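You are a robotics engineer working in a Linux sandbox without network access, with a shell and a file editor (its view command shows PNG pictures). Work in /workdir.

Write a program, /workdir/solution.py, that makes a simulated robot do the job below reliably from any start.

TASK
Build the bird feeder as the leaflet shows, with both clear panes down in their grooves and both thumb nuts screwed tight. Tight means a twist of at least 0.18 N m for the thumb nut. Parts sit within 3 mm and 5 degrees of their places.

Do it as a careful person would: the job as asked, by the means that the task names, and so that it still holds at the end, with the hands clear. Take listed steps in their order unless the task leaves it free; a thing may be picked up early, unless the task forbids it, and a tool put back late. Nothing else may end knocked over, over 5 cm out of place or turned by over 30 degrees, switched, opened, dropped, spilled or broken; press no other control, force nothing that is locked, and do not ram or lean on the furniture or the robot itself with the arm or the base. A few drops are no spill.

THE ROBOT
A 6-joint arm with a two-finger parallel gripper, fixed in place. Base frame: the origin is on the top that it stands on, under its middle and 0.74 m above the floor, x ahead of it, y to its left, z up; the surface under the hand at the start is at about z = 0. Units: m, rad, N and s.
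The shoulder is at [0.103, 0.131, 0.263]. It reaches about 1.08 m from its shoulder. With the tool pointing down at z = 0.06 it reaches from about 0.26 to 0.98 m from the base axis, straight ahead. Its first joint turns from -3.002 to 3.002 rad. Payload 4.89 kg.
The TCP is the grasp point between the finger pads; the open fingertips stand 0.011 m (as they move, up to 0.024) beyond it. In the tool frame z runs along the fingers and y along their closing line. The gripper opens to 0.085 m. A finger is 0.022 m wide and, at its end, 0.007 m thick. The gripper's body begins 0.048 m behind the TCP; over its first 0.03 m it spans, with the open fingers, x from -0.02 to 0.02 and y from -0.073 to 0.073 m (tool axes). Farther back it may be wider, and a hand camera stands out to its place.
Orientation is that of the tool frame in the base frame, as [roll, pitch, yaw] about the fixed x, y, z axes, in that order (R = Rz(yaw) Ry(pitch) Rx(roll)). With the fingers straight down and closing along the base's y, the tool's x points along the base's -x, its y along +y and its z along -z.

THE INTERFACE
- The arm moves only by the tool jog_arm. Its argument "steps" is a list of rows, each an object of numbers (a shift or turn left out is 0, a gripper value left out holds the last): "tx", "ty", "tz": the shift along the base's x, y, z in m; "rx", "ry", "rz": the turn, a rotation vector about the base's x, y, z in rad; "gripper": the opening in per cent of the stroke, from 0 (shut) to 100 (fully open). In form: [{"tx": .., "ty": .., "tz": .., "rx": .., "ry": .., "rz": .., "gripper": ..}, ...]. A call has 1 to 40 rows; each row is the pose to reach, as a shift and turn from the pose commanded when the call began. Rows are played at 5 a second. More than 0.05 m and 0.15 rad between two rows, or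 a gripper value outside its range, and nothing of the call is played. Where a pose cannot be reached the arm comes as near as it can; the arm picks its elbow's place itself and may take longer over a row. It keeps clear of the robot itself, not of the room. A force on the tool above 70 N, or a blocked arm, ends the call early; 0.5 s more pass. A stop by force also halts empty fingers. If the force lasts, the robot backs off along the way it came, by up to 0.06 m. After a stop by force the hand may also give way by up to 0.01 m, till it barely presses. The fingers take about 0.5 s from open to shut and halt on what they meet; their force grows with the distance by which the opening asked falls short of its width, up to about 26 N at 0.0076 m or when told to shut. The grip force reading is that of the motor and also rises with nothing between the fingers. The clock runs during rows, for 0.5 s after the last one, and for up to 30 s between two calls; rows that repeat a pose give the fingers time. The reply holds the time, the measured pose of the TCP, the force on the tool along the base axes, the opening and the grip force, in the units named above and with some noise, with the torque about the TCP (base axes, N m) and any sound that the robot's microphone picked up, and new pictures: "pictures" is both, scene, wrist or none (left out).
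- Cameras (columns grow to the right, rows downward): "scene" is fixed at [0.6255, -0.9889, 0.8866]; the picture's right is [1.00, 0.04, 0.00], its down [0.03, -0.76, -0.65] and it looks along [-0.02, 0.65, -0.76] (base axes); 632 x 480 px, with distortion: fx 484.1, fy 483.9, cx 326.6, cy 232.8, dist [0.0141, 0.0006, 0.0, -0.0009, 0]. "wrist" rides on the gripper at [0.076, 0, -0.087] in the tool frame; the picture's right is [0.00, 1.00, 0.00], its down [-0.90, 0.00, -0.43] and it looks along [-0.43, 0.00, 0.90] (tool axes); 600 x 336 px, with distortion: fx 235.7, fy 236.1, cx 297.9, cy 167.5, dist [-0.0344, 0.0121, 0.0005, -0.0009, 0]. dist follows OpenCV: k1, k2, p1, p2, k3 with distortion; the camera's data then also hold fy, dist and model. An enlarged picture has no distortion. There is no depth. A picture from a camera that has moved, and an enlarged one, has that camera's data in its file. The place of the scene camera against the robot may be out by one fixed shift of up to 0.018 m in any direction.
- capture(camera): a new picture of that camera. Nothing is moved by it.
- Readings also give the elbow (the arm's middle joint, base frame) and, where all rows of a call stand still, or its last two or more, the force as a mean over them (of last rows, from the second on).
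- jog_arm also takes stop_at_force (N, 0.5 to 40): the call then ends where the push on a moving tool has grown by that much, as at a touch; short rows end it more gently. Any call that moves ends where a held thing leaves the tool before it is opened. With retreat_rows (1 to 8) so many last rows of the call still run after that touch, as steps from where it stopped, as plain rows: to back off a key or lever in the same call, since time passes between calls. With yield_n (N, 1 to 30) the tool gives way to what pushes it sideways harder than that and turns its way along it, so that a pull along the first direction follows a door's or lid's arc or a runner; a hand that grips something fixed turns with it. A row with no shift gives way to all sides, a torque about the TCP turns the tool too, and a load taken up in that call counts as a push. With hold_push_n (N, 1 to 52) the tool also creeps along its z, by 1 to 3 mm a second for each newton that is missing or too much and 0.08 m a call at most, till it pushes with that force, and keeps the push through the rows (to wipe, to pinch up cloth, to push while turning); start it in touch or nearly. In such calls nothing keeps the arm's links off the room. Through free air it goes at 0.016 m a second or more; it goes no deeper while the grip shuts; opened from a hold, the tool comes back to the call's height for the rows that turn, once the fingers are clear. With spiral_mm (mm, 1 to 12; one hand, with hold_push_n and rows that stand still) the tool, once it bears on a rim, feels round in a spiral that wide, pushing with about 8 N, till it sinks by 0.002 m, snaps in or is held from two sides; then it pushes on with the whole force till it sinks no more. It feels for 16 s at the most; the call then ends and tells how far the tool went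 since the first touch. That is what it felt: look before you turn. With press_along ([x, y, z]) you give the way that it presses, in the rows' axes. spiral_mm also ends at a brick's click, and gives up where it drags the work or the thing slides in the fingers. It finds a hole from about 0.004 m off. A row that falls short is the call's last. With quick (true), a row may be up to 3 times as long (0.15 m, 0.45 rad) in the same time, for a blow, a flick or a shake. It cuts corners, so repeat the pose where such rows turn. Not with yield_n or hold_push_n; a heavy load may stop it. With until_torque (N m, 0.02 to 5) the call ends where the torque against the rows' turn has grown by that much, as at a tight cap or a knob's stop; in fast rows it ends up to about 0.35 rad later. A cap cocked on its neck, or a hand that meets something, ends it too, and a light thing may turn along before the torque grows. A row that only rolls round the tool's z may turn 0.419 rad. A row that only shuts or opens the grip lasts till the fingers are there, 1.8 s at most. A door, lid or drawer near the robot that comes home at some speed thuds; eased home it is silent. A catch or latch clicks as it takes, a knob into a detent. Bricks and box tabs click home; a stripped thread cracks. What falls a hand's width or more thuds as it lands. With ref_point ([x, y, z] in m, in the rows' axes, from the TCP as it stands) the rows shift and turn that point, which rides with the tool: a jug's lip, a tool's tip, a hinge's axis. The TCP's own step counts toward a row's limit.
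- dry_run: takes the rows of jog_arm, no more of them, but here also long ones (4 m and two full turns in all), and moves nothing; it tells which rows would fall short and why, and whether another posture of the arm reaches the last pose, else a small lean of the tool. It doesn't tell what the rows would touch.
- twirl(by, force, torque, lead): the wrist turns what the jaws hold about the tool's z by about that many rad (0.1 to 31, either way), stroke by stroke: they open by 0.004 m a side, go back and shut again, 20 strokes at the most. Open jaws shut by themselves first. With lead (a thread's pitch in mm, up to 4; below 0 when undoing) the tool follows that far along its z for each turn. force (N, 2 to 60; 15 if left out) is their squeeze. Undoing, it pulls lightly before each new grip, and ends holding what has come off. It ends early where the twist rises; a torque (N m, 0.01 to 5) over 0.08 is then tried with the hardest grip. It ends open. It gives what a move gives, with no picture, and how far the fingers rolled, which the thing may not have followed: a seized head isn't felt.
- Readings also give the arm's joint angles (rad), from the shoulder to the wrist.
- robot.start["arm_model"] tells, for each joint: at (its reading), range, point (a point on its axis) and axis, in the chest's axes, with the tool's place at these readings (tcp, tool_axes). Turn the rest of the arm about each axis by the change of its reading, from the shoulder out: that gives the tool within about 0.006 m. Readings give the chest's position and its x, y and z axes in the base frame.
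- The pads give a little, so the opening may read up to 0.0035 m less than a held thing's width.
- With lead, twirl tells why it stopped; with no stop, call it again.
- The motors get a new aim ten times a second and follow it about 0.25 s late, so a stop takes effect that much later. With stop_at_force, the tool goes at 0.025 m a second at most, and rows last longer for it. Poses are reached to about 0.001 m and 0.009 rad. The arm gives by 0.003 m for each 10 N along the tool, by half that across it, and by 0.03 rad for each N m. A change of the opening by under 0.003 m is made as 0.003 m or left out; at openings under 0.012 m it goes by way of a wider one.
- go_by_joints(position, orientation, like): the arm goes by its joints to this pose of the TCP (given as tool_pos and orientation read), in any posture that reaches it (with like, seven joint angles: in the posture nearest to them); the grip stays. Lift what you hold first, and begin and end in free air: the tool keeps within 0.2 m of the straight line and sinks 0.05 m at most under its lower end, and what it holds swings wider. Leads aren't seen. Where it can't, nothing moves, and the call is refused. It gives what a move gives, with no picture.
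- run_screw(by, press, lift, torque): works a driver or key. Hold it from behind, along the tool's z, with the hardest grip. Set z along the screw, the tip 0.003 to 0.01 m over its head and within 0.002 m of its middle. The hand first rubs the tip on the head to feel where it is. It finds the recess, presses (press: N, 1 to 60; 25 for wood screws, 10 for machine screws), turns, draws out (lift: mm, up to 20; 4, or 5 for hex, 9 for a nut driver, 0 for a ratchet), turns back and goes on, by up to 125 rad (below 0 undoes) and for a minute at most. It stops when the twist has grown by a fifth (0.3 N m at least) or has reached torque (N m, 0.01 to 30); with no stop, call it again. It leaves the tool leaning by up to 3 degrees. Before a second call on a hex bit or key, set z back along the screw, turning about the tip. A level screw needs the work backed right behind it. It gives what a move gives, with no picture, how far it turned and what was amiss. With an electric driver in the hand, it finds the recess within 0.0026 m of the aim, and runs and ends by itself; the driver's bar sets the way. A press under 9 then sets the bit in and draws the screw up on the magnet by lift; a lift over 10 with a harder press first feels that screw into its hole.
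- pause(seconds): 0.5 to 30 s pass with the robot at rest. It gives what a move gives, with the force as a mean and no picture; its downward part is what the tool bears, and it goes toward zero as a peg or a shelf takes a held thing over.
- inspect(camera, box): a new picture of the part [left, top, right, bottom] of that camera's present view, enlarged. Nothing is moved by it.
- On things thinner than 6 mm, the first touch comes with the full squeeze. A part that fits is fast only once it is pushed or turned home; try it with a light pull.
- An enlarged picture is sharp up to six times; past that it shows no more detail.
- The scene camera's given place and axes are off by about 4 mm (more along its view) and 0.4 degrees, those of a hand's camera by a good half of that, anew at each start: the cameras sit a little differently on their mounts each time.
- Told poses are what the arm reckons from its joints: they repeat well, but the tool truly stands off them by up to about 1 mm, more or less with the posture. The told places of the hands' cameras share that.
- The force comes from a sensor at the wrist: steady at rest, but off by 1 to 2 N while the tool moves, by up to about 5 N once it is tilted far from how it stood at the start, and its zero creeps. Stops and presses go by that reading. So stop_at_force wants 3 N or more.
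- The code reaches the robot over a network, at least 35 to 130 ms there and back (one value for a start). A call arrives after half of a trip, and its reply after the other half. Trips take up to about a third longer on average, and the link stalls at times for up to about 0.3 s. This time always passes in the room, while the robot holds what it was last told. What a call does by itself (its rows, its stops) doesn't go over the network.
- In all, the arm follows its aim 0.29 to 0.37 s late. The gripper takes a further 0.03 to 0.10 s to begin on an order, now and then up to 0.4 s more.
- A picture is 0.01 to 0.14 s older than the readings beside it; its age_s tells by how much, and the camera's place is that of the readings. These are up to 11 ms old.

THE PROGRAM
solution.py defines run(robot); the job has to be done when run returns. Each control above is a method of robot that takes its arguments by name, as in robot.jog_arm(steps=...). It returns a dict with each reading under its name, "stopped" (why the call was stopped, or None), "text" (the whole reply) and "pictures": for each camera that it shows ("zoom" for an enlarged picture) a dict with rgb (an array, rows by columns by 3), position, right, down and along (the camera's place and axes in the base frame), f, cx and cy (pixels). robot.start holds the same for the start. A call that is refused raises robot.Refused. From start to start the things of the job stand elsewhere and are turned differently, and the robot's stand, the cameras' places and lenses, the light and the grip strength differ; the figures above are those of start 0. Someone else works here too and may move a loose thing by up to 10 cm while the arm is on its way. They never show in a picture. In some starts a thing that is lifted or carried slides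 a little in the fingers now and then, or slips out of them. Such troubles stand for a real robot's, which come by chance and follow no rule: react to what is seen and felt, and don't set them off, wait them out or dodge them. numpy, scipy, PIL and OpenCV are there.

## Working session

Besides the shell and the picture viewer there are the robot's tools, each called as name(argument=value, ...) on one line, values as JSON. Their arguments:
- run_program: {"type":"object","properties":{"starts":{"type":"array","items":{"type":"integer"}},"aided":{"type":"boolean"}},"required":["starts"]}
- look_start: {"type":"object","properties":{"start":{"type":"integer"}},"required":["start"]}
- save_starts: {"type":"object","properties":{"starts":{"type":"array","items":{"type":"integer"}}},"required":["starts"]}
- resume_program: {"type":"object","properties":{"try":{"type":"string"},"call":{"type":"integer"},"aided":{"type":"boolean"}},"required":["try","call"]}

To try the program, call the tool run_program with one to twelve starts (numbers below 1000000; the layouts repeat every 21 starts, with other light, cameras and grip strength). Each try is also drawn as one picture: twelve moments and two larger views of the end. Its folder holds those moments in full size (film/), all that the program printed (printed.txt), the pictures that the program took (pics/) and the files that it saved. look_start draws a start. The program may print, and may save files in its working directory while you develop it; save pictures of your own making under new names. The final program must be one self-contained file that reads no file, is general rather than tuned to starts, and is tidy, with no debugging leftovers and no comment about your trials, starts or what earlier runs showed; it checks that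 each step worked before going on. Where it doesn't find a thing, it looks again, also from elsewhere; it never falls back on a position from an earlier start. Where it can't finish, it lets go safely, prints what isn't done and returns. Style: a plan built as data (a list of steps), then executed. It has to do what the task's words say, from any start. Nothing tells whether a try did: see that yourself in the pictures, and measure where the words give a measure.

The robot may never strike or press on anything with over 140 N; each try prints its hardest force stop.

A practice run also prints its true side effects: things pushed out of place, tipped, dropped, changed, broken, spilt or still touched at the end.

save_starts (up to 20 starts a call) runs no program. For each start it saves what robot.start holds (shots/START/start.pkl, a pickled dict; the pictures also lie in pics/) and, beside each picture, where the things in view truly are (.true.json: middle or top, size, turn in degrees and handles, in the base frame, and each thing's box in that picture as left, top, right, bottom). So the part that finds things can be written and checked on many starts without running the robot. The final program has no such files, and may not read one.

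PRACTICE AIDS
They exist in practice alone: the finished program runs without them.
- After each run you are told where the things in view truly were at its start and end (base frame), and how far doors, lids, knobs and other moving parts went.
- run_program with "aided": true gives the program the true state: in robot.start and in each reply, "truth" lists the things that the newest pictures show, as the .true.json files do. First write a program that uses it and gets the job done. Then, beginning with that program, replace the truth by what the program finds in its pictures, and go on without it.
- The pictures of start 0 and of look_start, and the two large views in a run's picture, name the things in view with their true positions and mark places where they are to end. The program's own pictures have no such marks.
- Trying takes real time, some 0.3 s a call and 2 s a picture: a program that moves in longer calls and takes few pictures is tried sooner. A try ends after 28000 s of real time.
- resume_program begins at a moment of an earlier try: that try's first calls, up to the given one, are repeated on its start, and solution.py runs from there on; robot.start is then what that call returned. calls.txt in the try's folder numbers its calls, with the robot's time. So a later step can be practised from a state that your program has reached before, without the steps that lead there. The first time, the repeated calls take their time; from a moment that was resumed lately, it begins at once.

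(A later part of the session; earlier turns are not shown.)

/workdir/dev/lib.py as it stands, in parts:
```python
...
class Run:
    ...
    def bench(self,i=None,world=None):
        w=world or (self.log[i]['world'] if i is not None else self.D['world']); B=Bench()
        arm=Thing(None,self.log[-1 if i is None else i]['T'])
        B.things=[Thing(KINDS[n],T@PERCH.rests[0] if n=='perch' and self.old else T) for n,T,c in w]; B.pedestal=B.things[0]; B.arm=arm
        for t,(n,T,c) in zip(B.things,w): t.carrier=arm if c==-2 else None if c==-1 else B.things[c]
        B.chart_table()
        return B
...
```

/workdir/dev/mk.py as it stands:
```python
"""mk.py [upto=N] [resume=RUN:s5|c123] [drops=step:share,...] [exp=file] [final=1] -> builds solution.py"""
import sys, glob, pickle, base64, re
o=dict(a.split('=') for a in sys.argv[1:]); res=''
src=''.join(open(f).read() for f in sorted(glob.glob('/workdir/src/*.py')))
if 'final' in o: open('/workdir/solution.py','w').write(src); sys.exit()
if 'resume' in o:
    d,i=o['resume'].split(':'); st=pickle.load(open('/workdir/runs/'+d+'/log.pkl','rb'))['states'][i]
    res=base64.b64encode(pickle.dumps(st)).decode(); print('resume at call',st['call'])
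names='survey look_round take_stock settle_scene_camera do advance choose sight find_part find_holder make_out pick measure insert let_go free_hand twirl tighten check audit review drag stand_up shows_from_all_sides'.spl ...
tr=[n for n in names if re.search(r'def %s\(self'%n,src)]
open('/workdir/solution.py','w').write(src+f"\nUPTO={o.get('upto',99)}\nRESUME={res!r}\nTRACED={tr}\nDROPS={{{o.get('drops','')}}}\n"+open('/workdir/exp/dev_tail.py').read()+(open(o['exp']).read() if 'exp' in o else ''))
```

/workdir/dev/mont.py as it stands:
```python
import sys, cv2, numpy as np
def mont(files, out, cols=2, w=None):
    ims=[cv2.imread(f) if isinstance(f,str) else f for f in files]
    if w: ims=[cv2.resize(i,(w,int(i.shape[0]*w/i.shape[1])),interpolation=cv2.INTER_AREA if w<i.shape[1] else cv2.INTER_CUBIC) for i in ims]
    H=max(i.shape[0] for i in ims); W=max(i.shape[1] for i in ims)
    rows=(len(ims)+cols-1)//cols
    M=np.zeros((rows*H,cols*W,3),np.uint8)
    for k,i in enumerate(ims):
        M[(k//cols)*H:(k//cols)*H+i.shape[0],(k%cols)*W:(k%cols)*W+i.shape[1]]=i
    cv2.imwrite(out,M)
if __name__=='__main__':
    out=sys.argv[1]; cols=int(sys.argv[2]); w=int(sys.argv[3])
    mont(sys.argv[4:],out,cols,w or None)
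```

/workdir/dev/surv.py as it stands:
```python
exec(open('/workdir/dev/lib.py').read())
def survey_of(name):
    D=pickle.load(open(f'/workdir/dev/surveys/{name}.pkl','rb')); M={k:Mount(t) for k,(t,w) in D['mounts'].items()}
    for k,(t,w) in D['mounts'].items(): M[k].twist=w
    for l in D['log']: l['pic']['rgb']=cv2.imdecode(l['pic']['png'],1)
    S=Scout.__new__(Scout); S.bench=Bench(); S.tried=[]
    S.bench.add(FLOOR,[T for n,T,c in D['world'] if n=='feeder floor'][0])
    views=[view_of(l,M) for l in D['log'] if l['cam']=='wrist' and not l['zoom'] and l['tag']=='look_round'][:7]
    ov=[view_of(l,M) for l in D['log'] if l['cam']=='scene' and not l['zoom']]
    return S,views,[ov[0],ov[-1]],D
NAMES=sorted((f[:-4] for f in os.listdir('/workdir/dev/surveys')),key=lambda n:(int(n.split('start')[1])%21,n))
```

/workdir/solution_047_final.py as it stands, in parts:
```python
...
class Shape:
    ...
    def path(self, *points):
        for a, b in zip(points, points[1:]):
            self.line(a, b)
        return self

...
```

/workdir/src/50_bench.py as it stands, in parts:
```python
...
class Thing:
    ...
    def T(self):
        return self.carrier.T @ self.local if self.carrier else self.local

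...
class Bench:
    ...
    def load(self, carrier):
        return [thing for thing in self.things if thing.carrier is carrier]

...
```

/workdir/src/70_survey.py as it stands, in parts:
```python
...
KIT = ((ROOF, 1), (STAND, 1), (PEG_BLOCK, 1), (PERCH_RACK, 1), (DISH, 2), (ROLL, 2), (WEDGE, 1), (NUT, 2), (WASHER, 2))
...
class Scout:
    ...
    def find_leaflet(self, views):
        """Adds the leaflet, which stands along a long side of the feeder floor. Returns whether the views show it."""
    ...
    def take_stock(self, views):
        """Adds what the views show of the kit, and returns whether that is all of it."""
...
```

resume_program(try="048_start113", call=317, aided=true)

```text
start 113: the program ran to its end; ended at 631 s after 60 calls; force stops 0; side effects: none; picture: runs/049_start113/film.png
truly, at the start (base frame, m): feeder floor middle [0.527, -0.312, 0.085], turned -45.0 degrees; gable middle [0.343, -0.101, 0.061], turned -159.0 degrees; hopper pane middle [0.26, -0.132, 0.044], turned -69.0 degrees; perch middle [0.392, -0.456, 0.02], turned -49.0 degrees; suet peg middle [0.48, -0.562, 0.045], turned -35.0 degrees; suet roll middle [0.626, -0.698, 0.023], turned -26.0 degrees; water dish middle [0.279, -0.427, 0.017], turned -146.0 degrees; sealing washer middle [0.432, -0.62, 0.005], turned -36.0 degrees; gable middle [0.396, -0.081, 0.061], turned -159.0 degrees; hopper pane middle [0.297, -0.118, 0.044], turned -69.0 degrees; perch middle [0.426, -0.427, 0.02], turned -49.0 degrees; suet peg middle [0.508, -0.523, 0.045], turned -35.0 degrees; suet roll middle [0.791, -0.703, 0.023], turned 89.0 degrees; water dish middle [0.171, -0.28, 0.017], turned -63.0 degrees; sealing washer middle [0.75, -0.417, 0.005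], turned 134.0 degrees; seed wedge middle [0.265, -0.256, 0.013], turned -38.0 degrees
truly, at the end (base frame, m): feeder floor middle [0.527, -0.312, 0.085], turned -45.0 degrees; gable middle [0.478, -0.262, 0.073], turned -46.0 degrees; hopper pane middle [0.503, -0.337, 0.068], turned -45.0 degrees; perch middle [0.467, -0.372, 0.036], turned -45.0 degrees; suet peg middle [0.405, -0.253, 0.046], turned -24.0 degrees; suet roll middle [0.65, -0.371, 0.041], turned -7.0 degrees; water dish middle [0.586, -0.434, 0.023], turned -106.0 degrees; sealing washer middle [0.432, -0.62, 0.005], turned -36.0 degrees; gable middle [0.577, -0.361, 0.073], turned 135.0 degrees; perch middle [0.588, -0.252, 0.036], turned -45.0 degrees; suet peg middle [0.65, -0.371, 0.046], turned -27.0 degrees; suet roll middle [0.405, -0.253, 0.041], turned 125.0 degrees; water dish middle [0.469, -0.189, 0.023], turned -15.0 degrees; sealing washer middle [0.75, -0.417, 0.005], turned 134.0 degrees; feeder roof middle [0.528, -0.311, 0.119], turned -45.0 degrees; thumb nut middle [0.385, -0.543, 0.008], turned -23.0 degrees
left [] t=631
```

```bash
cd /workdir; echo 'Builder.caution = property(lambda s: {"stop_at_force": 15}, lambda s, v: None)' > exp/x_caution.py; python3 dev/mk.py upto=3 exp=exp/x_caution.py
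```

```text
(no output)
```

run_program(starts=[109], aided=true)

```text
start 109: the program ran to its end; ended at 298 s after 98 calls; force stops 0; side effects: none; picture: runs/050_start109/film.png
truly, at the start (base frame, m): feeder floor middle [0.526, -0.285, 0.085], turned -49.0 degrees; gable middle [0.355, -0.056, 0.061], turned -141.0 degrees; hopper pane middle [0.286, -0.112, 0.044], turned -51.0 degrees; perch middle [0.376, -0.441, 0.02], turned -56.0 degrees; suet peg middle [0.481, -0.543, 0.045], turned -36.0 degrees; suet roll middle [0.719, -0.659, 0.023], turned -116.0 degrees; water dish middle [0.238, -0.32, 0.017], turned 139.0 degrees; sealing washer middle [0.657, -0.475, 0.005], turned -14.0 degrees; gable middle [0.399, -0.019, 0.061], turned -141.0 degrees; hopper pane middle [0.317, -0.087, 0.044], turned -51.0 degrees; perch middle [0.412, -0.417, 0.02], turned -56.0 degrees; suet peg middle [0.509, -0.504, 0.045], turned -36.0 degrees; suet roll middle [0.629, -0.691, 0.023], turned -43.0 degrees; water dish middle [0.189, -0.152, 0.017], turned -32.0 degrees; sealing washer middle [0.639, -0.561, 0.005], turned 46.0 degrees; seed wedge middle [0.3, -0.287, 0.013], turned -46.0 degrees
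truly, at the end (base frame, m): feeder floor middle [0.526, -0.285, 0.085], turned -49.0 degrees; gable middle [0.355, -0.056, 0.061], turned -141.0 degrees; hopper pane middle [0.286, -0.112, 0.044], turned -51.0 degrees; perch middle [0.462, -0.341, 0.036], turned -49.0 degrees; suet peg middle [0.481, -0.543, 0.045], turned -36.0 degrees; suet roll middle [0.719, -0.659, 0.023], turned -116.0 degrees; water dish middle [0.238, -0.32, 0.017], turned 139.0 degrees; sealing washer middle [0.657, -0.475, 0.005], turned -14.0 degrees; gable middle [0.399, -0.019, 0.061], turned -141.0 degrees; hopper pane middle [0.317, -0.087, 0.044], turned -51.0 degrees; perch middle [0.591, -0.23, 0.036], turned -49.0 degrees; suet peg middle [0.509, -0.504, 0.045], turned -36.0 degrees; suet roll middle [0.629, -0.691, 0.023], turned -43.0 degrees; water dish middle [0.189, -0.152, 0.017], turned -32.0 degrees; sealing washer middle [0.639, -0.561, 0.005], turned 46.0 degrees; seed wedge middle [0.526, -0.286, 0.031], turned 131.0 degrees
left [] t=298
```

```bash
cd /workdir; cat > dev/t67.py <<'E'
exec(open('/workdir/dev/surv.py').read())
out={}
for name in NAMES[int(sys.argv[1])::2]:
    S,views,ov,D=survey_of(name)
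    ok=S.find_leaflet(views+ov); whole=S.take_stock(views)
    out[name]=(ok,whole,[(t.kind.name,t.T) for t in S.bench.things[1:] if not t.carrier])
    pickle.dump(out,open(f'/workdir/dev/stock{sys.argv[1]}.pkl','wb'))
E
(OMP_NUM_THREADS=1 python3 dev/t67.py 0 & OMP_NUM_THREADS=1 python3 dev/t67.py 1; wait)
```

```text
Still running in the background as job /tmp/bash_jobs.1000/1394b8946cdd (pid 11825).
```

```bash
cd /workdir; cat > dev/t68.py <<'E'
exec(open('/workdir/dev/lib.py').read())
import collections
O={**pickle.load(open('/workdir/dev/stock0.pkl','rb')),**pickle.load(open('/workdir/dev/stock1.pkl','rb'))}; print(len(O))
G=collections.defaultdict(list)
for n in O: G[int(n.split('start')[1])%21].append(n)
for k,ns in sorted(G.items()):
    for n in ns:
        ok,whole,th=O[n]; c=collections.Counter(a for a,T in th)
        miss=[kind.name for kind,m in KIT if c[kind.name]<m]
        odd=[(a,np.rint(T[:2,3]*1000)) for a,T in th if not any(a==b and math.dist(T[:2,3],U[:2,3])<.008 for m in ns if m!=n for b,U in O[m][2])]
        if miss or odd or not ok: print(k,n,ok,'miss',miss,'odd',odd)
E
python3 dev/t68.py; cat /tmp/bash_jobs.1000/1394b8946cdd/rc
```

```text
98
11 044_start1019 True miss ['washer'] odd []
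11 042_start95 True miss ['washer'] odd []
17 025_start59 True miss [] odd [('leaflet', array([171., 668.]))]
cat: /tmp/bash_jobs.1000/1394b8946cdd/rc: No such file or directory
```

```bash
cd /workdir; python3 dev/mk.py final=1; python3 -m pyflakes solution.py 2>&1 | head; python3 -c "import ast;ast.parse(open('solution.py').read())"; cp -r src src_051; cp solution.py solution_051_final.py; wc -l solution.py
```

```text
python3.13: No module named pyflakes
2351 solution.py
```

run_program(starts=[116,117,118,119,120,121,122,123,124,125,126,127])

```text
start 116: the program ran to its end; ended at 1178 s after 512 calls; force stops 0; side effects: none; picture: runs/051_start116/film.png
truly, at the start (base frame, m): feeder floor middle [0.576, -0.26, 0.085], turned -45.0 degrees; gable middle [0.405, -0.055, 0.061], turned -148.0 degrees; hopper pane middle [0.33, -0.102, 0.044], turned -58.0 degrees; perch middle [0.408, -0.449, 0.02], turned -41.0 degrees; suet peg middle [0.513, -0.505, 0.045], turned -55.0 degrees; suet roll middle [0.648, -0.586, 0.023], turned 117.0 degrees; water dish middle [0.213, -0.235, 0.017], turned -136.0 degrees; sealing washer middle [0.691, -0.754, 0.005], turned 139.0 degrees; gable middle [0.453, -0.025, 0.061], turned -148.0 degrees; hopper pane middle [0.364, -0.081, 0.044], turned -58.0 degrees; perch middle [0.437, -0.416, 0.02], turned -41.0 degrees; suet peg middle [0.553, -0.478, 0.045], turned -55.0 degrees; suet roll middle [0.722, -0.67, 0.023], turned -147.0 degrees; water dish middle [0.253, -0.172, 0.017], turned -31.0 degrees; sealing washer middle [0.573, -0.666, 0.005], turned -90.0 degrees; seed wedge middle [0.292, -0.32, 0.013], turned -3.0 degrees
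truly, at the end (base frame, m): feeder floor middle [0.575, -0.259, 0.085], turned -45.0 degrees; gable middle [0.526, -0.21, 0.073], turned -45.0 degrees; hopper pane middle [0.55, -0.284, 0.068], turned -45.0 degrees; perch middle [0.516, -0.319, 0.036], turned -45.0 degrees; suet peg middle [0.453, -0.2, 0.046], turned -47.0 degrees; suet roll middle [0.698, -0.317, 0.041], turned 124.0 degrees; water dish middle [0.516, -0.137, 0.023], turned -107.0 degrees; sealing washer middle [0.526, -0.209, 0.152], turned 157.0 degrees; gable middle [0.625, -0.308, 0.073], turned 135.0 degrees; perch middle [0.635, -0.199, 0.036], turned -45.0 degrees; suet peg middle [0.698, -0.317, 0.046], turned -30.0 degrees; suet roll middle [0.453, -0.201, 0.041], turned -144.0 degrees; water dish middle [0.635, -0.381, 0.023], turned 1.0 degrees; sealing washer middle [0.625, -0.309, 0.152], turned -71.0 degrees; feeder roof middle [0.576, -0.259, 0.119], turned 135.0 degrees; thumb nut middle [0.526, -0.21, 0.165], turned 38.0 degrees
Trouble with the thumb nut: the thumb nut left the fingers
The bird feeder is built.

start 117: the program ran to its end; ended at 1468 s after 654 calls; force stops 0; side effects: none; picture: runs/051_start117/film.png
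truly, at the start (base frame, m): feeder floor middle [0.62, 0.002, 0.085], turned -12.0 degrees; gable middle [0.364, 0.022, 0.061], turned -103.0 degrees; hopper pane middle [0.343, -0.064, 0.044], turned -13.0 degrees; perch middle [0.617, -0.213, 0.02], turned 6.0 degrees; suet peg middle [0.749, -0.218, 0.045], turned -7.0 degrees; suet roll middle [1.072, -0.192, 0.023], turned -119.0 degrees; water dish middle [0.452, -0.255, 0.017], turned -168.0 degrees; sealing washer middle [0.629, -0.271, 0.005], turned -110.0 degrees; gable middle [0.377, 0.077, 0.061], turned -103.0 degrees; hopper pane middle [0.352, -0.025, 0.044], turned -13.0 degrees; perch middle [0.613, -0.169, 0.02], turned 6.0 degrees; suet peg middle [0.755, -0.17, 0.045], turned -7.0 degrees; suet roll middle [0.823, -0.241, 0.023], turned -116.0 degrees; water dish middle [0.17, -0.071, 0.017], turned 37.0 degrees; sealing washer middle [0.873, -0.144, 0.005], turned 166.0 degrees; seed wedge middle [0.454, -0.172, 0.013], turned 7.0 degrees
truly, at the end (base frame, m): feeder floor middle [0.618, 0.002, 0.085], turned -12.0 degrees; perch middle [0.601, -0.081, 0.036], turned -12.0 degrees; suet peg middle [0.484, -0.016, 0.046], turned -12.0 degrees; suet roll middle [0.484, -0.014, 0.041], turned 8.0 degrees; water dish middle [0.734, -0.068, 0.023], turned -135.0 degrees; sealing washer middle [0.687, -0.012, 0.152], turned -85.0 degrees; gable middle [0.686, -0.013, 0.073], turned 168.0 degrees; perch middle [0.636, 0.085, 0.036], turned -12.0 degrees; suet peg middle [0.753, 0.02, 0.046], turned 12.0 degrees; suet roll middle [0.753, 0.019, 0.041], turned -99.0 degrees; water dish middle [0.502, 0.072, 0.023], turned 91.0 degrees; sealing washer middle [0.549, 0.017, 0.152], turned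 178.0 degrees; feeder roof middle [0.619, 0.002, 0.119], turned -12.0 degrees; thumb nut middle [0.55, 0.016, 0.165], turned -119.0 degrees; thumb nut middle [0.687, -0.012, 0.165], turned -106.0 degrees; leaflet middle [0.623, 0.264, 0.133], turned 0.0 degrees
Trouble with the seed wedge: the seed wedge left the fingers
Trouble with the seed wedge: the seed wedge sits askew in the fingers
Trouble with the suet roll: the suet roll left the fingers
The bird feeder is built.

start 118: the program ran to its end; ended at 1157 s after 513 calls; force stops 0; side effects: none; picture: runs/051_start118/film.png
truly, at the start (base frame, m): feeder floor middle [0.542, -0.256, 0.085], turned -39.0 degrees; gable middle [0.303, -0.126, 0.061], turned -133.0 degrees; hopper pane middle [0.242, -0.191, 0.044], turned -43.0 degrees; perch middle [0.408, -0.431, 0.02], turned -54.0 degrees; suet peg middle [0.514, -0.559, 0.045], turned -81.0 degrees; suet roll middle [0.693, -0.631, 0.023], turned -159.0 degrees; water dish middle [0.233, -0.305, 0.017], turned -30.0 degrees; sealing washer middle [0.809, -0.363, 0.005], turned 12.0 degrees; gable middle [0.341, -0.084, 0.061], turned -133.0 degrees; hopper pane middle [0.27, -0.162, 0.044], turned -43.0 degrees; perch middle [0.444, -0.405, 0.02], turned -54.0 degrees; suet peg middle [0.562, -0.551, 0.045], turned -81.0 degrees; suet roll middle [0.843, -0.703, 0.023], turned -164.0 degrees; water dish middle [0.361, 0.072, 0.017], turned -38.0 degrees; sealing washer middle [0.628, -0.494, 0.005], turned -54.0 degrees; seed wedge middle [0.316, -0.326, 0.013], turned 38.0 degrees
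truly, at the end (base frame, m): feeder floor middle [0.541, -0.255, 0.085], turned -39.0 degrees; gable middle [0.487, -0.211, 0.073], turned -39.0 degrees; perch middle [0.488, -0.321, 0.036], turned -40.0 degrees; suet peg middle [0.414, -0.208, 0.046], turned -71.0 degrees; suet roll middle [0.669, -0.302, 0.041], turned -143.0 degrees; water dish middle [0.611, -0.372, 0.023], turned 10.0 degrees; sealing washer middle [0.488, -0.21, 0.152], turned 9.0 degrees; gable middle [0.595, -0.3, 0.073], turned 141.0 degrees; perch middle [0.596, -0.19, 0.036], turned -40.0 degrees; suet peg middle [0.669, -0.302, 0.046], turned -67.0 degrees; suet roll middle [0.414, -0.209, 0.041], turned -73.0 degrees; water dish middle [0.471, -0.14, 0.023], turned -73.0 degrees; sealing washer middle [0.596, -0.3, 0.152], turned -43.0 degrees; feeder roof middle [0.542, -0.256, 0.119], turned 141.0 degrees; thumb nut middle [0.487, -0.211, 0.165], turned -56.0 degrees; thumb nut middle [0.595, -0.3, 0.165], turned -25.0 degrees
The bird feeder is built.

start 119: the program ran to its end; ended at 1125 s after 498 calls; force stops 0; side effects: none; picture: runs/051_start119/film.png
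truly, at the start (base frame, m): feeder floor middle [0.443, -0.357, 0.085], turned -46.0 degrees; gable middle [0.282, -0.15, 0.061], turned -131.0 degrees; hopper pane middle [0.224, -0.217, 0.044], turned -41.0 degrees; perch middle [0.339, -0.515, 0.02], turned -44.0 degrees; suet peg middle [0.424, -0.61, 0.045], turned -39.0 degrees; suet roll middle [0.649, -0.687, 0.023], turned -12.0 degrees; water dish middle [0.16, -0.262, 0.017], turned -109.0 degrees; sealing washer middle [0.613, -0.63, 0.005], turned -134.0 degrees; gable middle [0.319, -0.107, 0.061], turned -131.0 degrees; hopper pane middle [0.25, -0.187, 0.044], turned -41.0 degrees; perch middle [0.37, -0.483, 0.02], turned -44.0 degrees; suet peg middle [0.454, -0.572, 0.045], turned -39.0 degrees; suet roll middle [0.676, -0.805, 0.023], turned -73.0 degrees; water dish middle [0.326, -0.006, 0.017], turned -123.0 degrees; sealing washer middle [0.483, -0.64, 0.005], turned -40.0 degrees; seed wedge middle [0.244, -0.398, 0.013], turned -52.0 degrees
truly, at the end (base frame, m): feeder floor middle [0.443, -0.354, 0.085], turned -47.0 degrees; gable middle [0.49, -0.405, 0.073], turned 134.0 degrees; hopper pane middle [0.417, -0.379, 0.068], turned -47.0 degrees; perch middle [0.381, -0.413, 0.036], turned -47.0 degrees; suet peg middle [0.322, -0.292, 0.046], turned -37.0 degrees; suet roll middle [0.563, -0.416, 0.041], turned 2.0 degrees; water dish middle [0.498, -0.478, 0.023], turned -91.0 degrees; sealing washer middle [0.394, -0.303, 0.152], turned -139.0 degrees; gable middle [0.395, -0.304, 0.073], turned -46.0 degrees; perch middle [0.505, -0.296, 0.036], turned -47.0 degrees; suet peg middle [0.563, -0.416, 0.046], turned -21.0 degrees; suet roll middle [0.322, -0.292, 0.041],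 turned 45.0 degrees; water dish middle [0.387, -0.23, 0.023], turned 173.0 degrees; sealing washer middle [0.491, -0.405, 0.152], turned -42.0 degrees; seed wedge middle [0.443, -0.354, 0.031], turned -46.0 degrees; feeder roof middle [0.443, -0.355, 0.119], turned 134.0 degrees
The bird feeder is built.

start 120: the program ran to its end; ended at 1151 s after 522 calls; force stops 0; side effects: none; picture: runs/051_start120/film.png
truly, at the start (base frame, m): feeder floor middle [0.525, -0.285, 0.085], turned -41.0 degrees; gable middle [0.34, -0.099, 0.061], turned -139.0 degrees; hopper pane middle [0.273, -0.157, 0.044], turned -49.0 degrees; perch middle [0.403, -0.441, 0.02], turned -47.0 degrees; suet peg middle [0.497, -0.564, 0.045], turned -17.0 degrees; suet roll middle [0.68, -0.601, 0.023], turned 47.0 degrees; water dish middle [0.406, 0.029, 0.017], turned -91.0 degrees; sealing washer middle [0.551, -0.649, 0.005], turned -155.0 degrees; gable middle [0.383, -0.061, 0.061], turned -139.0 degrees; hopper pane middle [0.303, -0.131, 0.044], turned -49.0 degrees; perch middle [0.435, -0.411, 0.02], turned -47.0 degrees; suet peg middle [0.511, -0.518, 0.045], turned -17.0 degrees; suet roll middle [0.622, -0.52, 0.023], turned 3.0 degrees; water dish middle [0.201, -0.247, 0.017], turned -8.0 degrees; sealing washer middle [0.738, -0.679, 0.005], turned -18.0 degrees; seed wedge middle [0.297, -0.31, 0.013], turned -81.0 degrees
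truly, at the end (base frame, m): feeder floor middle [0.524, -0.284, 0.085], turned -41.0 degrees; gable middle [0.577, -0.33, 0.073], turned 139.0 degrees; hopper pane middle [0.5, -0.311, 0.068], turned -41.0 degrees; perch middle [0.468, -0.347, 0.036], turned -41.0 degrees; suet peg middle [0.398, -0.233, 0.046], turned -15.0 degrees; suet roll middle [0.398, -0.233, 0.041], turned 43.0 degrees; water dish middle [0.456, -0.165, 0.023], turned -143.0 degrees; sealing washer middle [0.576, -0.329, 0.152], turned -138.0 degrees; gable middle [0.471, -0.238, 0.073], turned -41.0 degrees; perch middle [0.58, -0.22, 0.036], turned -41.0 degrees; suet peg middle [0.65, -0.334, 0.046], turned 2.0 degrees; suet roll middle [0.65, -0.334, 0.041], turned 20.0 degrees; water dish middle [0.591, -0.402, 0.023], turned -77.0 degrees; sealing washer middle [0.471, -0.238, 0.152], turned -7.0 degrees; seed wedge middle [0.524, -0.283, 0.031], turned -41.0 degrees; feeder roof middle [0.524, -0.284, 0.119], turned -41.0 degrees
The bird feeder is built.

start 121: the program ran to its end; ended at 1247 s after 547 calls; force stops 0; side effects: none; picture: runs/051_start121/film.png
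truly, at the start (base frame, m): feeder floor middle [0.558, -0.323, 0.085], turned -46.0 degrees; gable middle [0.412, -0.115, 0.061], turned -152.0 degrees; hopper pane middle [0.334, -0.157, 0.044], turned -62.0 degrees; perch middle [0.415, -0.478, 0.02], turned -44.0 degrees; suet peg middle [0.509, -0.551, 0.045], turned -50.0 degrees; suet roll middle [0.67, -0.714, 0.023], turned 29.0 degrees; water dish middle [0.184, -0.187, 0.017], turned -175.0 degrees; sealing washer middle [0.928, -0.597, 0.005], turned 59.0 degrees; gable middle [0.463, -0.088, 0.061], turned -152.0 degrees; hopper pane middle [0.369, -0.138, 0.044], turned -62.0 degrees; perch middle [0.445, -0.446, 0.02], turned -44.0 degrees; suet peg middle [0.546, -0.52, 0.045], turned -50.0 degrees; suet roll middle [0.631, -0.6, 0.023], turned -178.0 degrees; water dish middle [0.254, -0.052, 0.017], turned -73.0 degrees; sealing washer middle [0.677, -0.252, 0.005], turned -41.0 degrees; seed wedge middle [0.326, -0.327, 0.013], turned 167.0 degrees
truly, at the end (base frame, m): feeder floor middle [0.557, -0.322, 0.085], turned -46.0 degrees; gable middle [0.508, -0.272, 0.073], turned -46.0 degrees; hopper pane middle [0.531, -0.348, 0.068], turned -46.0 degrees; perch middle [0.495, -0.38, 0.036], turned -46.0 degrees; suet peg middle [0.436, -0.26, 0.046], turned -34.0 degrees; suet roll middle [0.435, -0.26, 0.041], turned 65.0 degrees; water dish middle [0.613, -0.445, 0.023], turned 166.0 degrees; sealing washer middle [0.508, -0.27, 0.152], turned 44.0 degrees; gable middle [0.605, -0.372, 0.073], turned 133.0 degrees; perch middle [0.618, -0.263, 0.036], turned -46.0 degrees; suet peg middle [0.677, -0.383, 0.046], turned -39.0 degrees; suet roll middle [0.678, -0.383, 0.041], turned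 -169.0 degrees; water dish middle [0.501, -0.198, 0.023], turned -107.0 degrees; sealing washer middle [0.605, -0.372, 0.152], turned 18.0 degrees; feeder roof middle [0.557, -0.322, 0.119], turned 134.0 degrees; thumb nut middle [0.605, -0.372, 0.165], turned 153.0 degrees
Trouble with the suet roll: the suet roll left the fingers
The bird feeder is built.

start 122: the program ran to its end; ended at 1208 s after 527 calls; force stops 0; side effects: none; picture: runs/051_start122/film.png
truly, at the start (base frame, m): feeder floor middle [0.254, 0.544, 0.085], turned 44.0 degrees; gable middle [0.055, 0.329, 0.061], turned -67.0 degrees; hopper pane middle [0.089, 0.247, 0.044], turned 23.0 degrees; perch middle [0.431, 0.423, 0.02], turned 37.0 degrees; suet peg middle [0.562, 0.539, 0.045], turned 76.0 degrees; suet roll middle [0.661, 0.645, 0.023], turned 150.0 degrees; water dish middle [0.258, 0.229, 0.017], turned -93.0 degrees; sealing washer middle [0.64, 0.717, 0.005], turned 91.0 degrees; gable middle [0.033, 0.381, 0.061], turned -67.0 degrees; hopper pane middle [0.074, 0.284, 0.044], turned 23.0 degrees; perch middle [0.404, 0.458, 0.02], turned 37.0 degrees; suet peg middle [0.515, 0.551, 0.045], turned 76.0 degrees; suet roll middle [0.503, 0.674, 0.023], turned 107.0 degrees; water dish middle [0.198, 0.149, 0.017], turned 18.0 degrees; sealing washer middle [0.467, 0.618, 0.005], turned 110.0 degrees; seed wedge middle [0.363, 0.321, 0.013], turned -36.0 degrees
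truly, at the end (base frame, m): feeder floor middle [0.248, 0.54, 0.085], turned 44.0 degrees; gable middle [0.198, 0.492, 0.073], turned 44.0 degrees; hopper pane middle [0.274, 0.515, 0.068], turned 44.0 degrees; perch middle [0.308, 0.48, 0.036], turned 44.0 degrees; suet peg middle [0.187, 0.419, 0.046], turned 92.0 degrees; suet roll middle [0.187, 0.42, 0.041], turned 176.0 degrees; water dish middle [0.372, 0.598, 0.023], turned -66.0 degrees; sealing washer middle [0.198, 0.491, 0.152], turned -134.0 degrees; gable middle [0.298, 0.589, 0.073], turned -136.0 degrees; perch middle [0.19, 0.602, 0.036], turned 44.0 degrees; suet peg middle [0.31, 0.662, 0.046], turned 89.0 degrees; suet roll middle [0.309, 0.661, 0.041], turned 116.0 degrees; water dish middle [0.125, 0.484, 0.023], turned 100.0 degrees; sealing washer middle [0.298, 0.589, 0.152], turned 116.0 degrees; feeder roof middle [0.248, 0.54, 0.119], turned 44.0 degrees; thumb nut middle [0.299, 0.589, 0.165], turned 129.0 degrees
Trouble with the gable: the gable left the fingers
Trouble with the gable: the gable left the fingers
The bird feeder is built.

start 123: the program ran to its end; ended at 1169 s after 509 calls; force stops 0; side effects: none; picture: runs/051_start123/film.png
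truly, at the start (base frame, m): feeder floor middle [0.474, -0.375, 0.085], turned -45.0 degrees; gable middle [0.303, -0.159, 0.061], turned -135.0 degrees; hopper pane middle [0.241, -0.222, 0.044], turned -45.0 degrees; perch middle [0.319, -0.501, 0.02], turned -69.0 degrees; suet peg middle [0.41, -0.618, 0.045], turned -33.0 degrees; suet roll middle [0.571, -0.709, 0.023], turned -117.0 degrees; water dish middle [0.13, -0.332, 0.017], turned -22.0 degrees; sealing washer middle [0.645, -0.752, 0.005], turned -168.0 degrees; gable middle [0.343, -0.118, 0.061], turned -135.0 degrees; hopper pane middle [0.269, -0.193, 0.044], turned -45.0 degrees; perch middle [0.36, -0.485, 0.02], turned -69.0 degrees; suet peg middle [0.436, -0.578, 0.045], turned -33.0 degrees; suet roll middle [0.807, -0.736, 0.023], turned 26.0 degrees; water dish middle [0.257, -0.021, 0.017], turned -129.0 degrees; sealing washer middle [0.646, -0.818, 0.005], turned -167.0 degrees; seed wedge middle [0.246, -0.414, 0.013], turned 52.0 degrees
truly, at the end (base frame, m): feeder floor middle [0.473, -0.374, 0.085], turned -45.0 degrees; gable middle [0.522, -0.424, 0.073], turned 134.0 degrees; hopper pane middle [0.447, -0.4, 0.068], turned -45.0 degrees; perch middle [0.412, -0.433, 0.036], turned -45.0 degrees; suet peg middle [0.35, -0.314, 0.046], turned -25.0 degrees; suet roll middle [0.594, -0.433, 0.041], turned -97.0 degrees; water dish middle [0.53, -0.496, 0.023], turned 17.0 degrees; sealing washer middle [0.522, -0.423, 0.152], turned 178.0 degrees; gable middle [0.423, -0.325, 0.073], turned -45.0 degrees; perch middle [0.533, -0.314, 0.036], turned -45.0 degrees; suet peg middle [0.594, -0.433, 0.046], turned -4.0 degrees; suet roll middle [0.351, -0.315, 0.041],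 turned 60.0 degrees; water dish middle [0.415, -0.251, 0.023], turned -63.0 degrees; sealing washer middle [0.423, -0.325, 0.152], turned -6.0 degrees; seed wedge middle [0.473, -0.374, 0.031], turned -46.0 degrees; feeder roof middle [0.473, -0.374, 0.119], turned -45.0 degrees
The bird feeder is built.

start 124: the program ran to its end; ended at 1084 s after 491 calls; force stops 0; side effects: none; picture: runs/051_start124/film.png
truly, at the start (base frame, m): feeder floor middle [0.551, -0.315, 0.085], turned -44.0 degrees; gable middle [0.332, -0.142, 0.061], turned -124.0 degrees; hopper pane middle [0.283, -0.216, 0.044], turned -34.0 degrees; perch middle [0.389, -0.469, 0.02], turned -20.0 degrees; suet peg middle [0.505, -0.567, 0.045], turned -82.0 degrees; suet roll middle [0.609, -0.68, 0.023], turned -55.0 degrees; water dish middle [0.194, -0.273, 0.017], turned -48.0 degrees; sealing washer middle [0.48, -0.645, 0.005], turned -120.0 degrees; gable middle [0.364, -0.095, 0.061], turned -124.0 degrees; hopper pane middle [0.305, -0.182, 0.044], turned -34.0 degrees; perch middle [0.404, -0.427, 0.02], turned -20.0 degrees; suet peg middle [0.552, -0.561, 0.045], turned -82.0 degrees; suet roll middle [0.786, -0.76, 0.023], turned -45.0 degrees; water dish middle [0.432, -0.007, 0.017], turned 50.0 degrees; sealing washer middle [0.675, -0.655, 0.005], turned -93.0 degrees; seed wedge middle [0.258, -0.375, 0.013], turned -59.0 degrees
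truly, at the end (base frame, m): feeder floor middle [0.55, -0.314, 0.085], turned -44.0 degrees; gable middle [0.601, -0.363, 0.073], turned 136.0 degrees; perch middle [0.491, -0.376, 0.036], turned -44.0 degrees; suet peg middle [0.426, -0.258, 0.046], turned -83.0 degrees; suet roll middle [0.673, -0.37, 0.041], turned -37.0 degrees; water dish middle [0.489, -0.193, 0.023], turned -3.0 degrees; sealing washer middle [0.6, -0.363, 0.152], turned -97.0 degrees; gable middle [0.5, -0.266, 0.073], turned -44.0 degrees; perch middle [0.609, -0.254, 0.036], turned -44.0 degrees; suet peg middle [0.673, -0.37, 0.046], turned -64.0 degrees; suet roll middle [0.426, -0.258, 0.041], turned 57.0 degrees; water dish middle [0.61, -0.435, 0.023], turned 24.0 degrees; sealing washer middle [0.499, -0.266, 0.152], turned -76.0 degrees; feeder roof middle [0.55, -0.314, 0.119], turned -43.0 degrees; thumb nut middle [0.499, -0.266, 0.165], turned -95.0 degrees; thumb nut middle [0.6, -0.363, 0.165], turned 104.0 degrees
The bird feeder is built.

start 125: the program ran to its end; ended at 1422 s after 560 calls; force stops 0; side effects: none; picture: runs/051_start125/film.png
truly, at the start (base frame, m): feeder floor middle [0.557, -0.281, 0.085], turned -56.0 degrees; gable middle [0.349, -0.112, 0.061], turned -139.0 degrees; hopper pane middle [0.282, -0.169, 0.044], turned -49.0 degrees; perch middle [0.382, -0.449, 0.02], turned -45.0 degrees; suet peg middle [0.494, -0.549, 0.045], turned -22.0 degrees; suet roll middle [0.76, -0.771, 0.023], turned 145.0 degrees; water dish middle [0.442, -0.022, 0.017], turned 41.0 degrees; sealing washer middle [0.658, -0.733, 0.005], turned -88.0 degrees; gable middle [0.393, -0.074, 0.061], turned -139.0 degrees; hopper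 pane middle [0.312, -0.143, 0.044], turned -49.0 degrees; perch middle [0.413, -0.418, 0.02], turned -45.0 degrees; suet peg middle [0.512, -0.504, 0.045], turned -22.0 degrees; suet roll middle [0.657, -0.636, 0.023], turned -36.0 degrees; water dish middle [0.225, -0.047, 0.017], turned -19.0 degrees; sealing washer middle [0.605, -0.597, 0.005], turned 64.0 degrees; seed wedge middle [0.309, -0.284, 0.013], turned -45.0 degrees
truly, at the end (base frame, m): feeder floor middle [0.556, -0.28, 0.085], turned -56.0 degrees; gable middle [0.517, -0.222, 0.073], turned -56.0 degrees; hopper pane middle [0.525, -0.3, 0.068], turned -56.0 degrees; perch middle [0.485, -0.327, 0.036], turned -56.0 degrees; suet peg middle [0.447, -0.199, 0.046], turned 3.0 degrees; suet roll middle [0.447, -0.2, 0.041], turned -140.0 degrees; water dish middle [0.589, -0.412, 0.023], turned -28.0 degrees; sealing washer middle [0.517, -0.222, 0.152], turned -74.0 degrees; gable middle [0.595, -0.339, 0.073], turned 124.0 degrees; perch middle [0.626, -0.233, 0.036], turned -56.0 degrees; suet peg middle [0.664, -0.362, 0.046], turned -3.0 degrees; suet roll middle [0.664, -0.362, 0.041], turned -28.0 degrees; water dish middle [0.522, -0.149, 0.023], turned -76.0 degrees; sealing washer middle [0.595, -0.338, 0.152], turned 84.0 degrees; seed wedge middle [0.555, -0.281, 0.031], turned 124.0 degrees; feeder roof middle [0.556, -0.28, 0.119], turned -56.0 degrees
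Trouble with the gable: the gable left the fingers
Trouble with the thumb nut: the thumb nut left the fingers
The bird feeder is built.

start 126: the program ran to its end; ended at 1121 s after 477 calls; force stops 0; side effects: none; picture: runs/051_start126/film.png
truly, at the start (base frame, m): feeder floor middle [0.557, -0.267, 0.085], turned -54.0 degrees; gable middle [0.384, 0.002, 0.061], turned -115.0 degrees; hopper pane middle [0.347, -0.079, 0.044], turned -25.0 degrees; perch middle [0.462, -0.499, 0.02], turned -38.0 degrees; suet peg middle [0.632, -0.506, 0.045], turned -65.0 degrees; suet roll middle [0.598, -0.653, 0.023], turned 9.0 degrees; water dish middle [0.291, -0.147, 0.017], turned -50.0 degrees; sealing washer middle [0.356, -0.333, 0.005], turned 8.0 degrees; gable middle [0.408, 0.053, 0.061], turned -115.0 degrees; hopper pane middle [0.364, -0.043, 0.044], turned -25.0 degrees; perch middle [0.49, -0.465, 0.02], turned -38.0 degrees; suet peg middle [0.676, -0.485, 0.045], turned -65.0 degrees; suet roll middle [0.664, -0.606, 0.023], turned 123.0 degrees; water dish middle [0.198, -0.281, 0.017], turned 56.0 degrees; sealing washer middle [0.48, -0.596, 0.005], turned -84.0 degrees; seed wedge middle [0.281, -0.256, 0.013], turned -50.0 degrees
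truly, at the end (base frame, m): feeder floor middle [0.556, -0.266, 0.085], turned -54.0 degrees; gable middle [0.597, -0.322, 0.073], turned 127.0 degrees; perch middle [0.488, -0.317, 0.036], turned -53.0 degrees; suet peg middle [0.444, -0.19, 0.046], turned -47.0 degrees; suet roll middle [0.444, -0.19, 0.041], turned 33.0 degrees; water dish middle [0.596, -0.396, 0.023], turned -58.0 degrees; sealing washer middle [0.597, -0.323, 0.152], turned 35.0 degrees; gable middle [0.514, -0.21, 0.073], turned -54.0 degrees; hopper pane middle [0.527, -0.288, 0.068], turned -54.0 degrees; perch middle [0.625, -0.216, 0.036], turned -53.0 degrees; suet peg middle [0.668, -0.343, 0.046], turned -55.0 degrees; suet roll middle [0.668, -0.342, 0.041], turned 133.0 degrees; water dish middle [0.516, -0.137, 0.023], turned 102.0 degrees; sealing washer middle [0.515, -0.21, 0.152], turned -21.0 degrees; feeder roof middle [0.556, -0.266, 0.119], turned 127.0 degrees; thumb nut middle [0.514, -0.21, 0.165], turned -81.0 degrees
The bird feeder is built.

start 127: the program ran to its end; ended at 1110 s after 465 calls; force stops 0; side effects: none; picture: runs/051_start127/film.png
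truly, at the start (base frame, m): feeder floor middle [0.556, -0.264, 0.085], turned -46.0 degrees; gable middle [0.381, -0.084, 0.061], turned -158.0 degrees; hopper pane middle [0.299, -0.118, 0.044], turned -68.0 degrees; perch middle [0.429, -0.451, 0.02], turned -34.0 degrees; suet peg middle [0.634, -0.572, 0.045], turned -14.0 degrees; suet roll middle [0.763, -0.684, 0.023], turned -32.0 degrees; water dish middle [0.235, -0.182, 0.017], turned -32.0 degrees; sealing washer middle [0.641, -0.698, 0.005], turned -20.0 degrees; gable middle [0.434, -0.063, 0.061], turned -158.0 degrees; hopper pane middle [0.336, -0.103, 0.044], turned -68.0 degrees; perch middle [0.454, -0.415, 0.02], turned -34.0 degrees; suet peg middle [0.645, -0.526, 0.045], turned -14.0 degrees; suet roll middle [0.514, -0.547, 0.023], turned -48.0 degrees; water dish middle [0.178, -0.249, 0.017], turned -83.0 degrees; sealing washer middle [0.313, -0.411, 0.005], turned 94.0 degrees; seed wedge middle [0.28, -0.331, 0.013], turned -75.0 degrees
truly, at the end (base frame, m): feeder floor middle [0.555, -0.262, 0.085], turned -46.0 degrees; gable middle [0.507, -0.212, 0.073], turned -46.0 degrees; hopper pane middle [0.529, -0.288, 0.068], turned -46.0 degrees; perch middle [0.494, -0.321, 0.036], turned -46.0 degrees; suet peg middle [0.434, -0.201, 0.046], turned 0.0 degrees; suet roll middle [0.435, -0.201, 0.041], turned -33.0 degrees; water dish middle [0.611, -0.386, 0.023], turned -8.0 degrees; sealing washer middle [0.507, -0.212, 0.152], turned -13.0 degrees; gable middle [0.603, -0.313, 0.073], turned 133.0 degrees; perch middle [0.617, -0.204, 0.036], turned -46.0 degrees; suet peg middle [0.676, -0.324, 0.046], turned -5.0 degrees; suet roll middle [0.676, -0.324, 0.041],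 turned -26.0 degrees; water dish middle [0.499, -0.139, 0.023], turned -38.0 degrees; sealing washer middle [0.603, -0.313, 0.152], turned 121.0 degrees; feeder roof middle [0.555, -0.263, 0.119], turned -46.0 degrees; thumb nut middle [0.603, -0.313, 0.165], turned 32.0 degrees
The bird feeder is built.
```

```bash
cd /workdir; ls runs/051_start117/film runs/051_start117; ls runs/051_start117/pics | tail -14 | tr '\n' ' '; ls runs/051_start117/pics | grep -c true; python3 -c "
from PIL import Image
import glob
for f in sorted(glob.glob('runs/051_start117/film/*'))[-3:]+['runs/051_start117/film.png']: print(f,Image.open(f).size)"
```

```text
runs/051_start117:
calls.txt
film
film.png
pics
printed.txt
solution.py

runs/051_start117/film:
00_0s.png
01_75s.png
02_157s.png
03_241s.png
04_332s.png
05_470s.png
06_622s.png
07_724s.png
08_818s.png
09_938s.png
10_1254s.png
11_1468s.png
685_wrist.json 685_wrist.png 686_zoom.json 686_zoom.png 687_zoom.json 687_zoom.png 690_wrist.json 690_wrist.png 691_zoom.json 691_zoom.png 695_wrist.json 695_wrist.png 696_zoom.json 696_zoom.png 0
runs/051_start117/film/09_938s.png (640, 400)
runs/051_start117/film/10_1254s.png (640, 400)
runs/051_start117/film/11_1468s.png (640, 400)
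runs/051_start117/film.png (1280, 1000)
```

View /workdir/runs/051_start117/film.png

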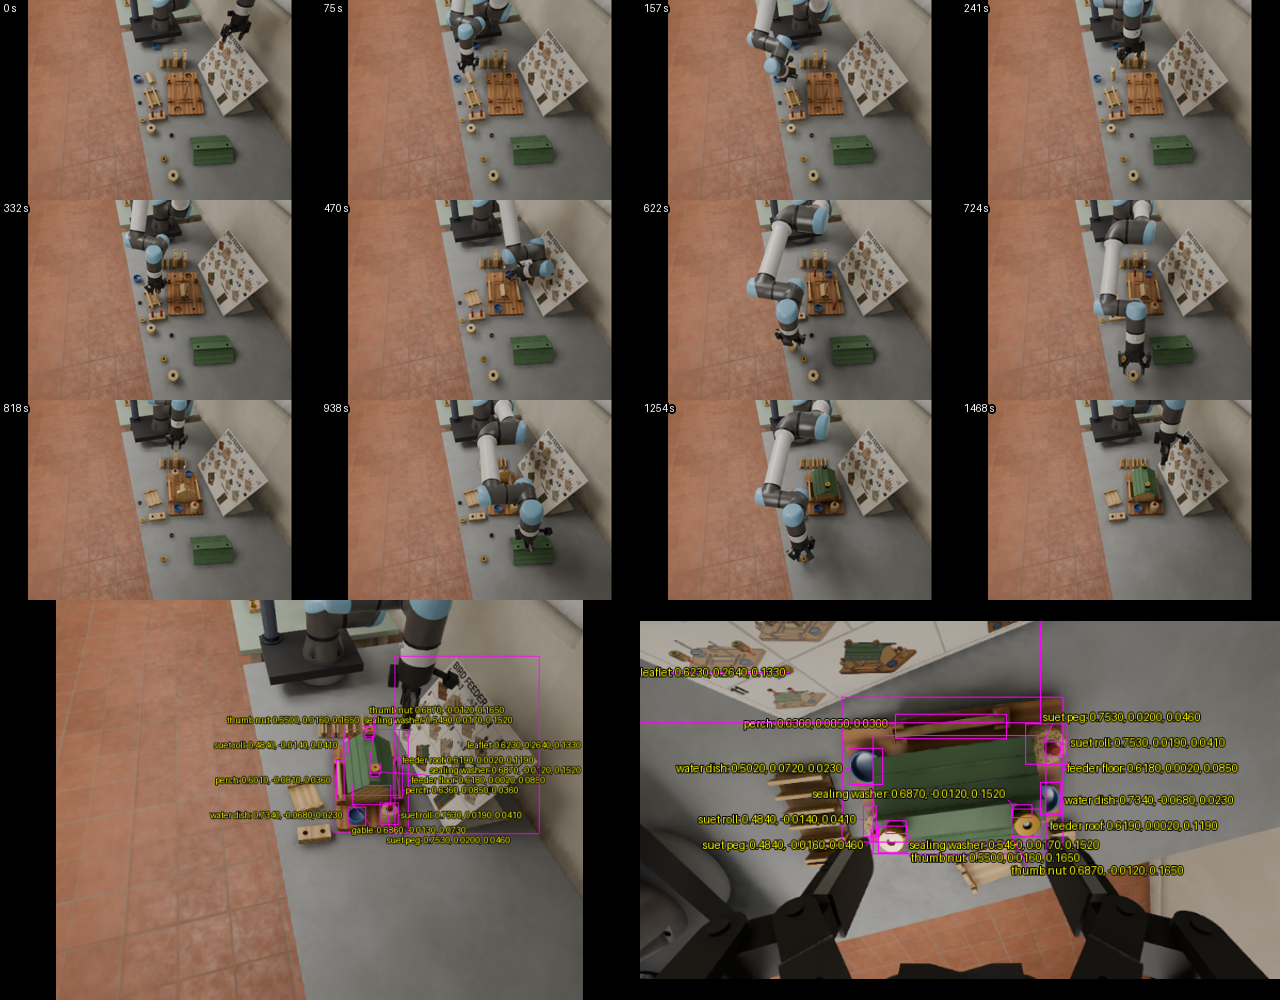

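```bash
cd /workdir; cat > dev/endsheet.py <<'E'
import sys,glob,json,cv2,numpy as np,os
pre,post=[],[]
for run in sys.argv[1:]:
    fs=sorted(glob.glob(f'/workdir/runs/{run}/pics/*.png'),key=lambda f:int(os.path.basename(f).split('_')[0]))
    pairs=[(a,b) for a,b in zip(fs,fs[1:]) if 'wrist' in a and 'zoom' in b]
    def green(f):
        h=cv2.cvtColor(cv2.imread(f),cv2.COLOR_BGR2HSV); return ((h[...,0]>35)&(h[...,0]<85)&(h[...,1]>50)).mean()
    def low(f): return json.load(open(f[:-3]+'json'))['position'][2]<.24
    k=next(i for i,(a,b) in enumerate(pairs) if i>len(pairs)*.55 and green(b)>.2 and low(a))
    for L,f in ((pre,pairs[k-1][1]),(post,pairs[-1][1])):
        im=cv2.resize(cv2.imread(f),(500,280),interpolation=cv2.INTER_AREA); im=(255*(im/255.)**.75).astype(np.uint8)
        cv2.putText(im,run[4:]+' '+os.path.basename(f)[:3],(4,16),0,.55,(0,255,255),2); L.append(im)
for L,o in ((pre,'o.png'),(post,'o2.png')):
    L+=[L[0]*0]*(-len(L)%3); cv2.imwrite('/workdir/dev/'+o,np.vstack([np.hstack(L[i:i+3]) for i in range(0,len(L),3)]))
E
python3 dev/endsheet.py $(ls runs | grep ^051)
```

```text
(no output)
```

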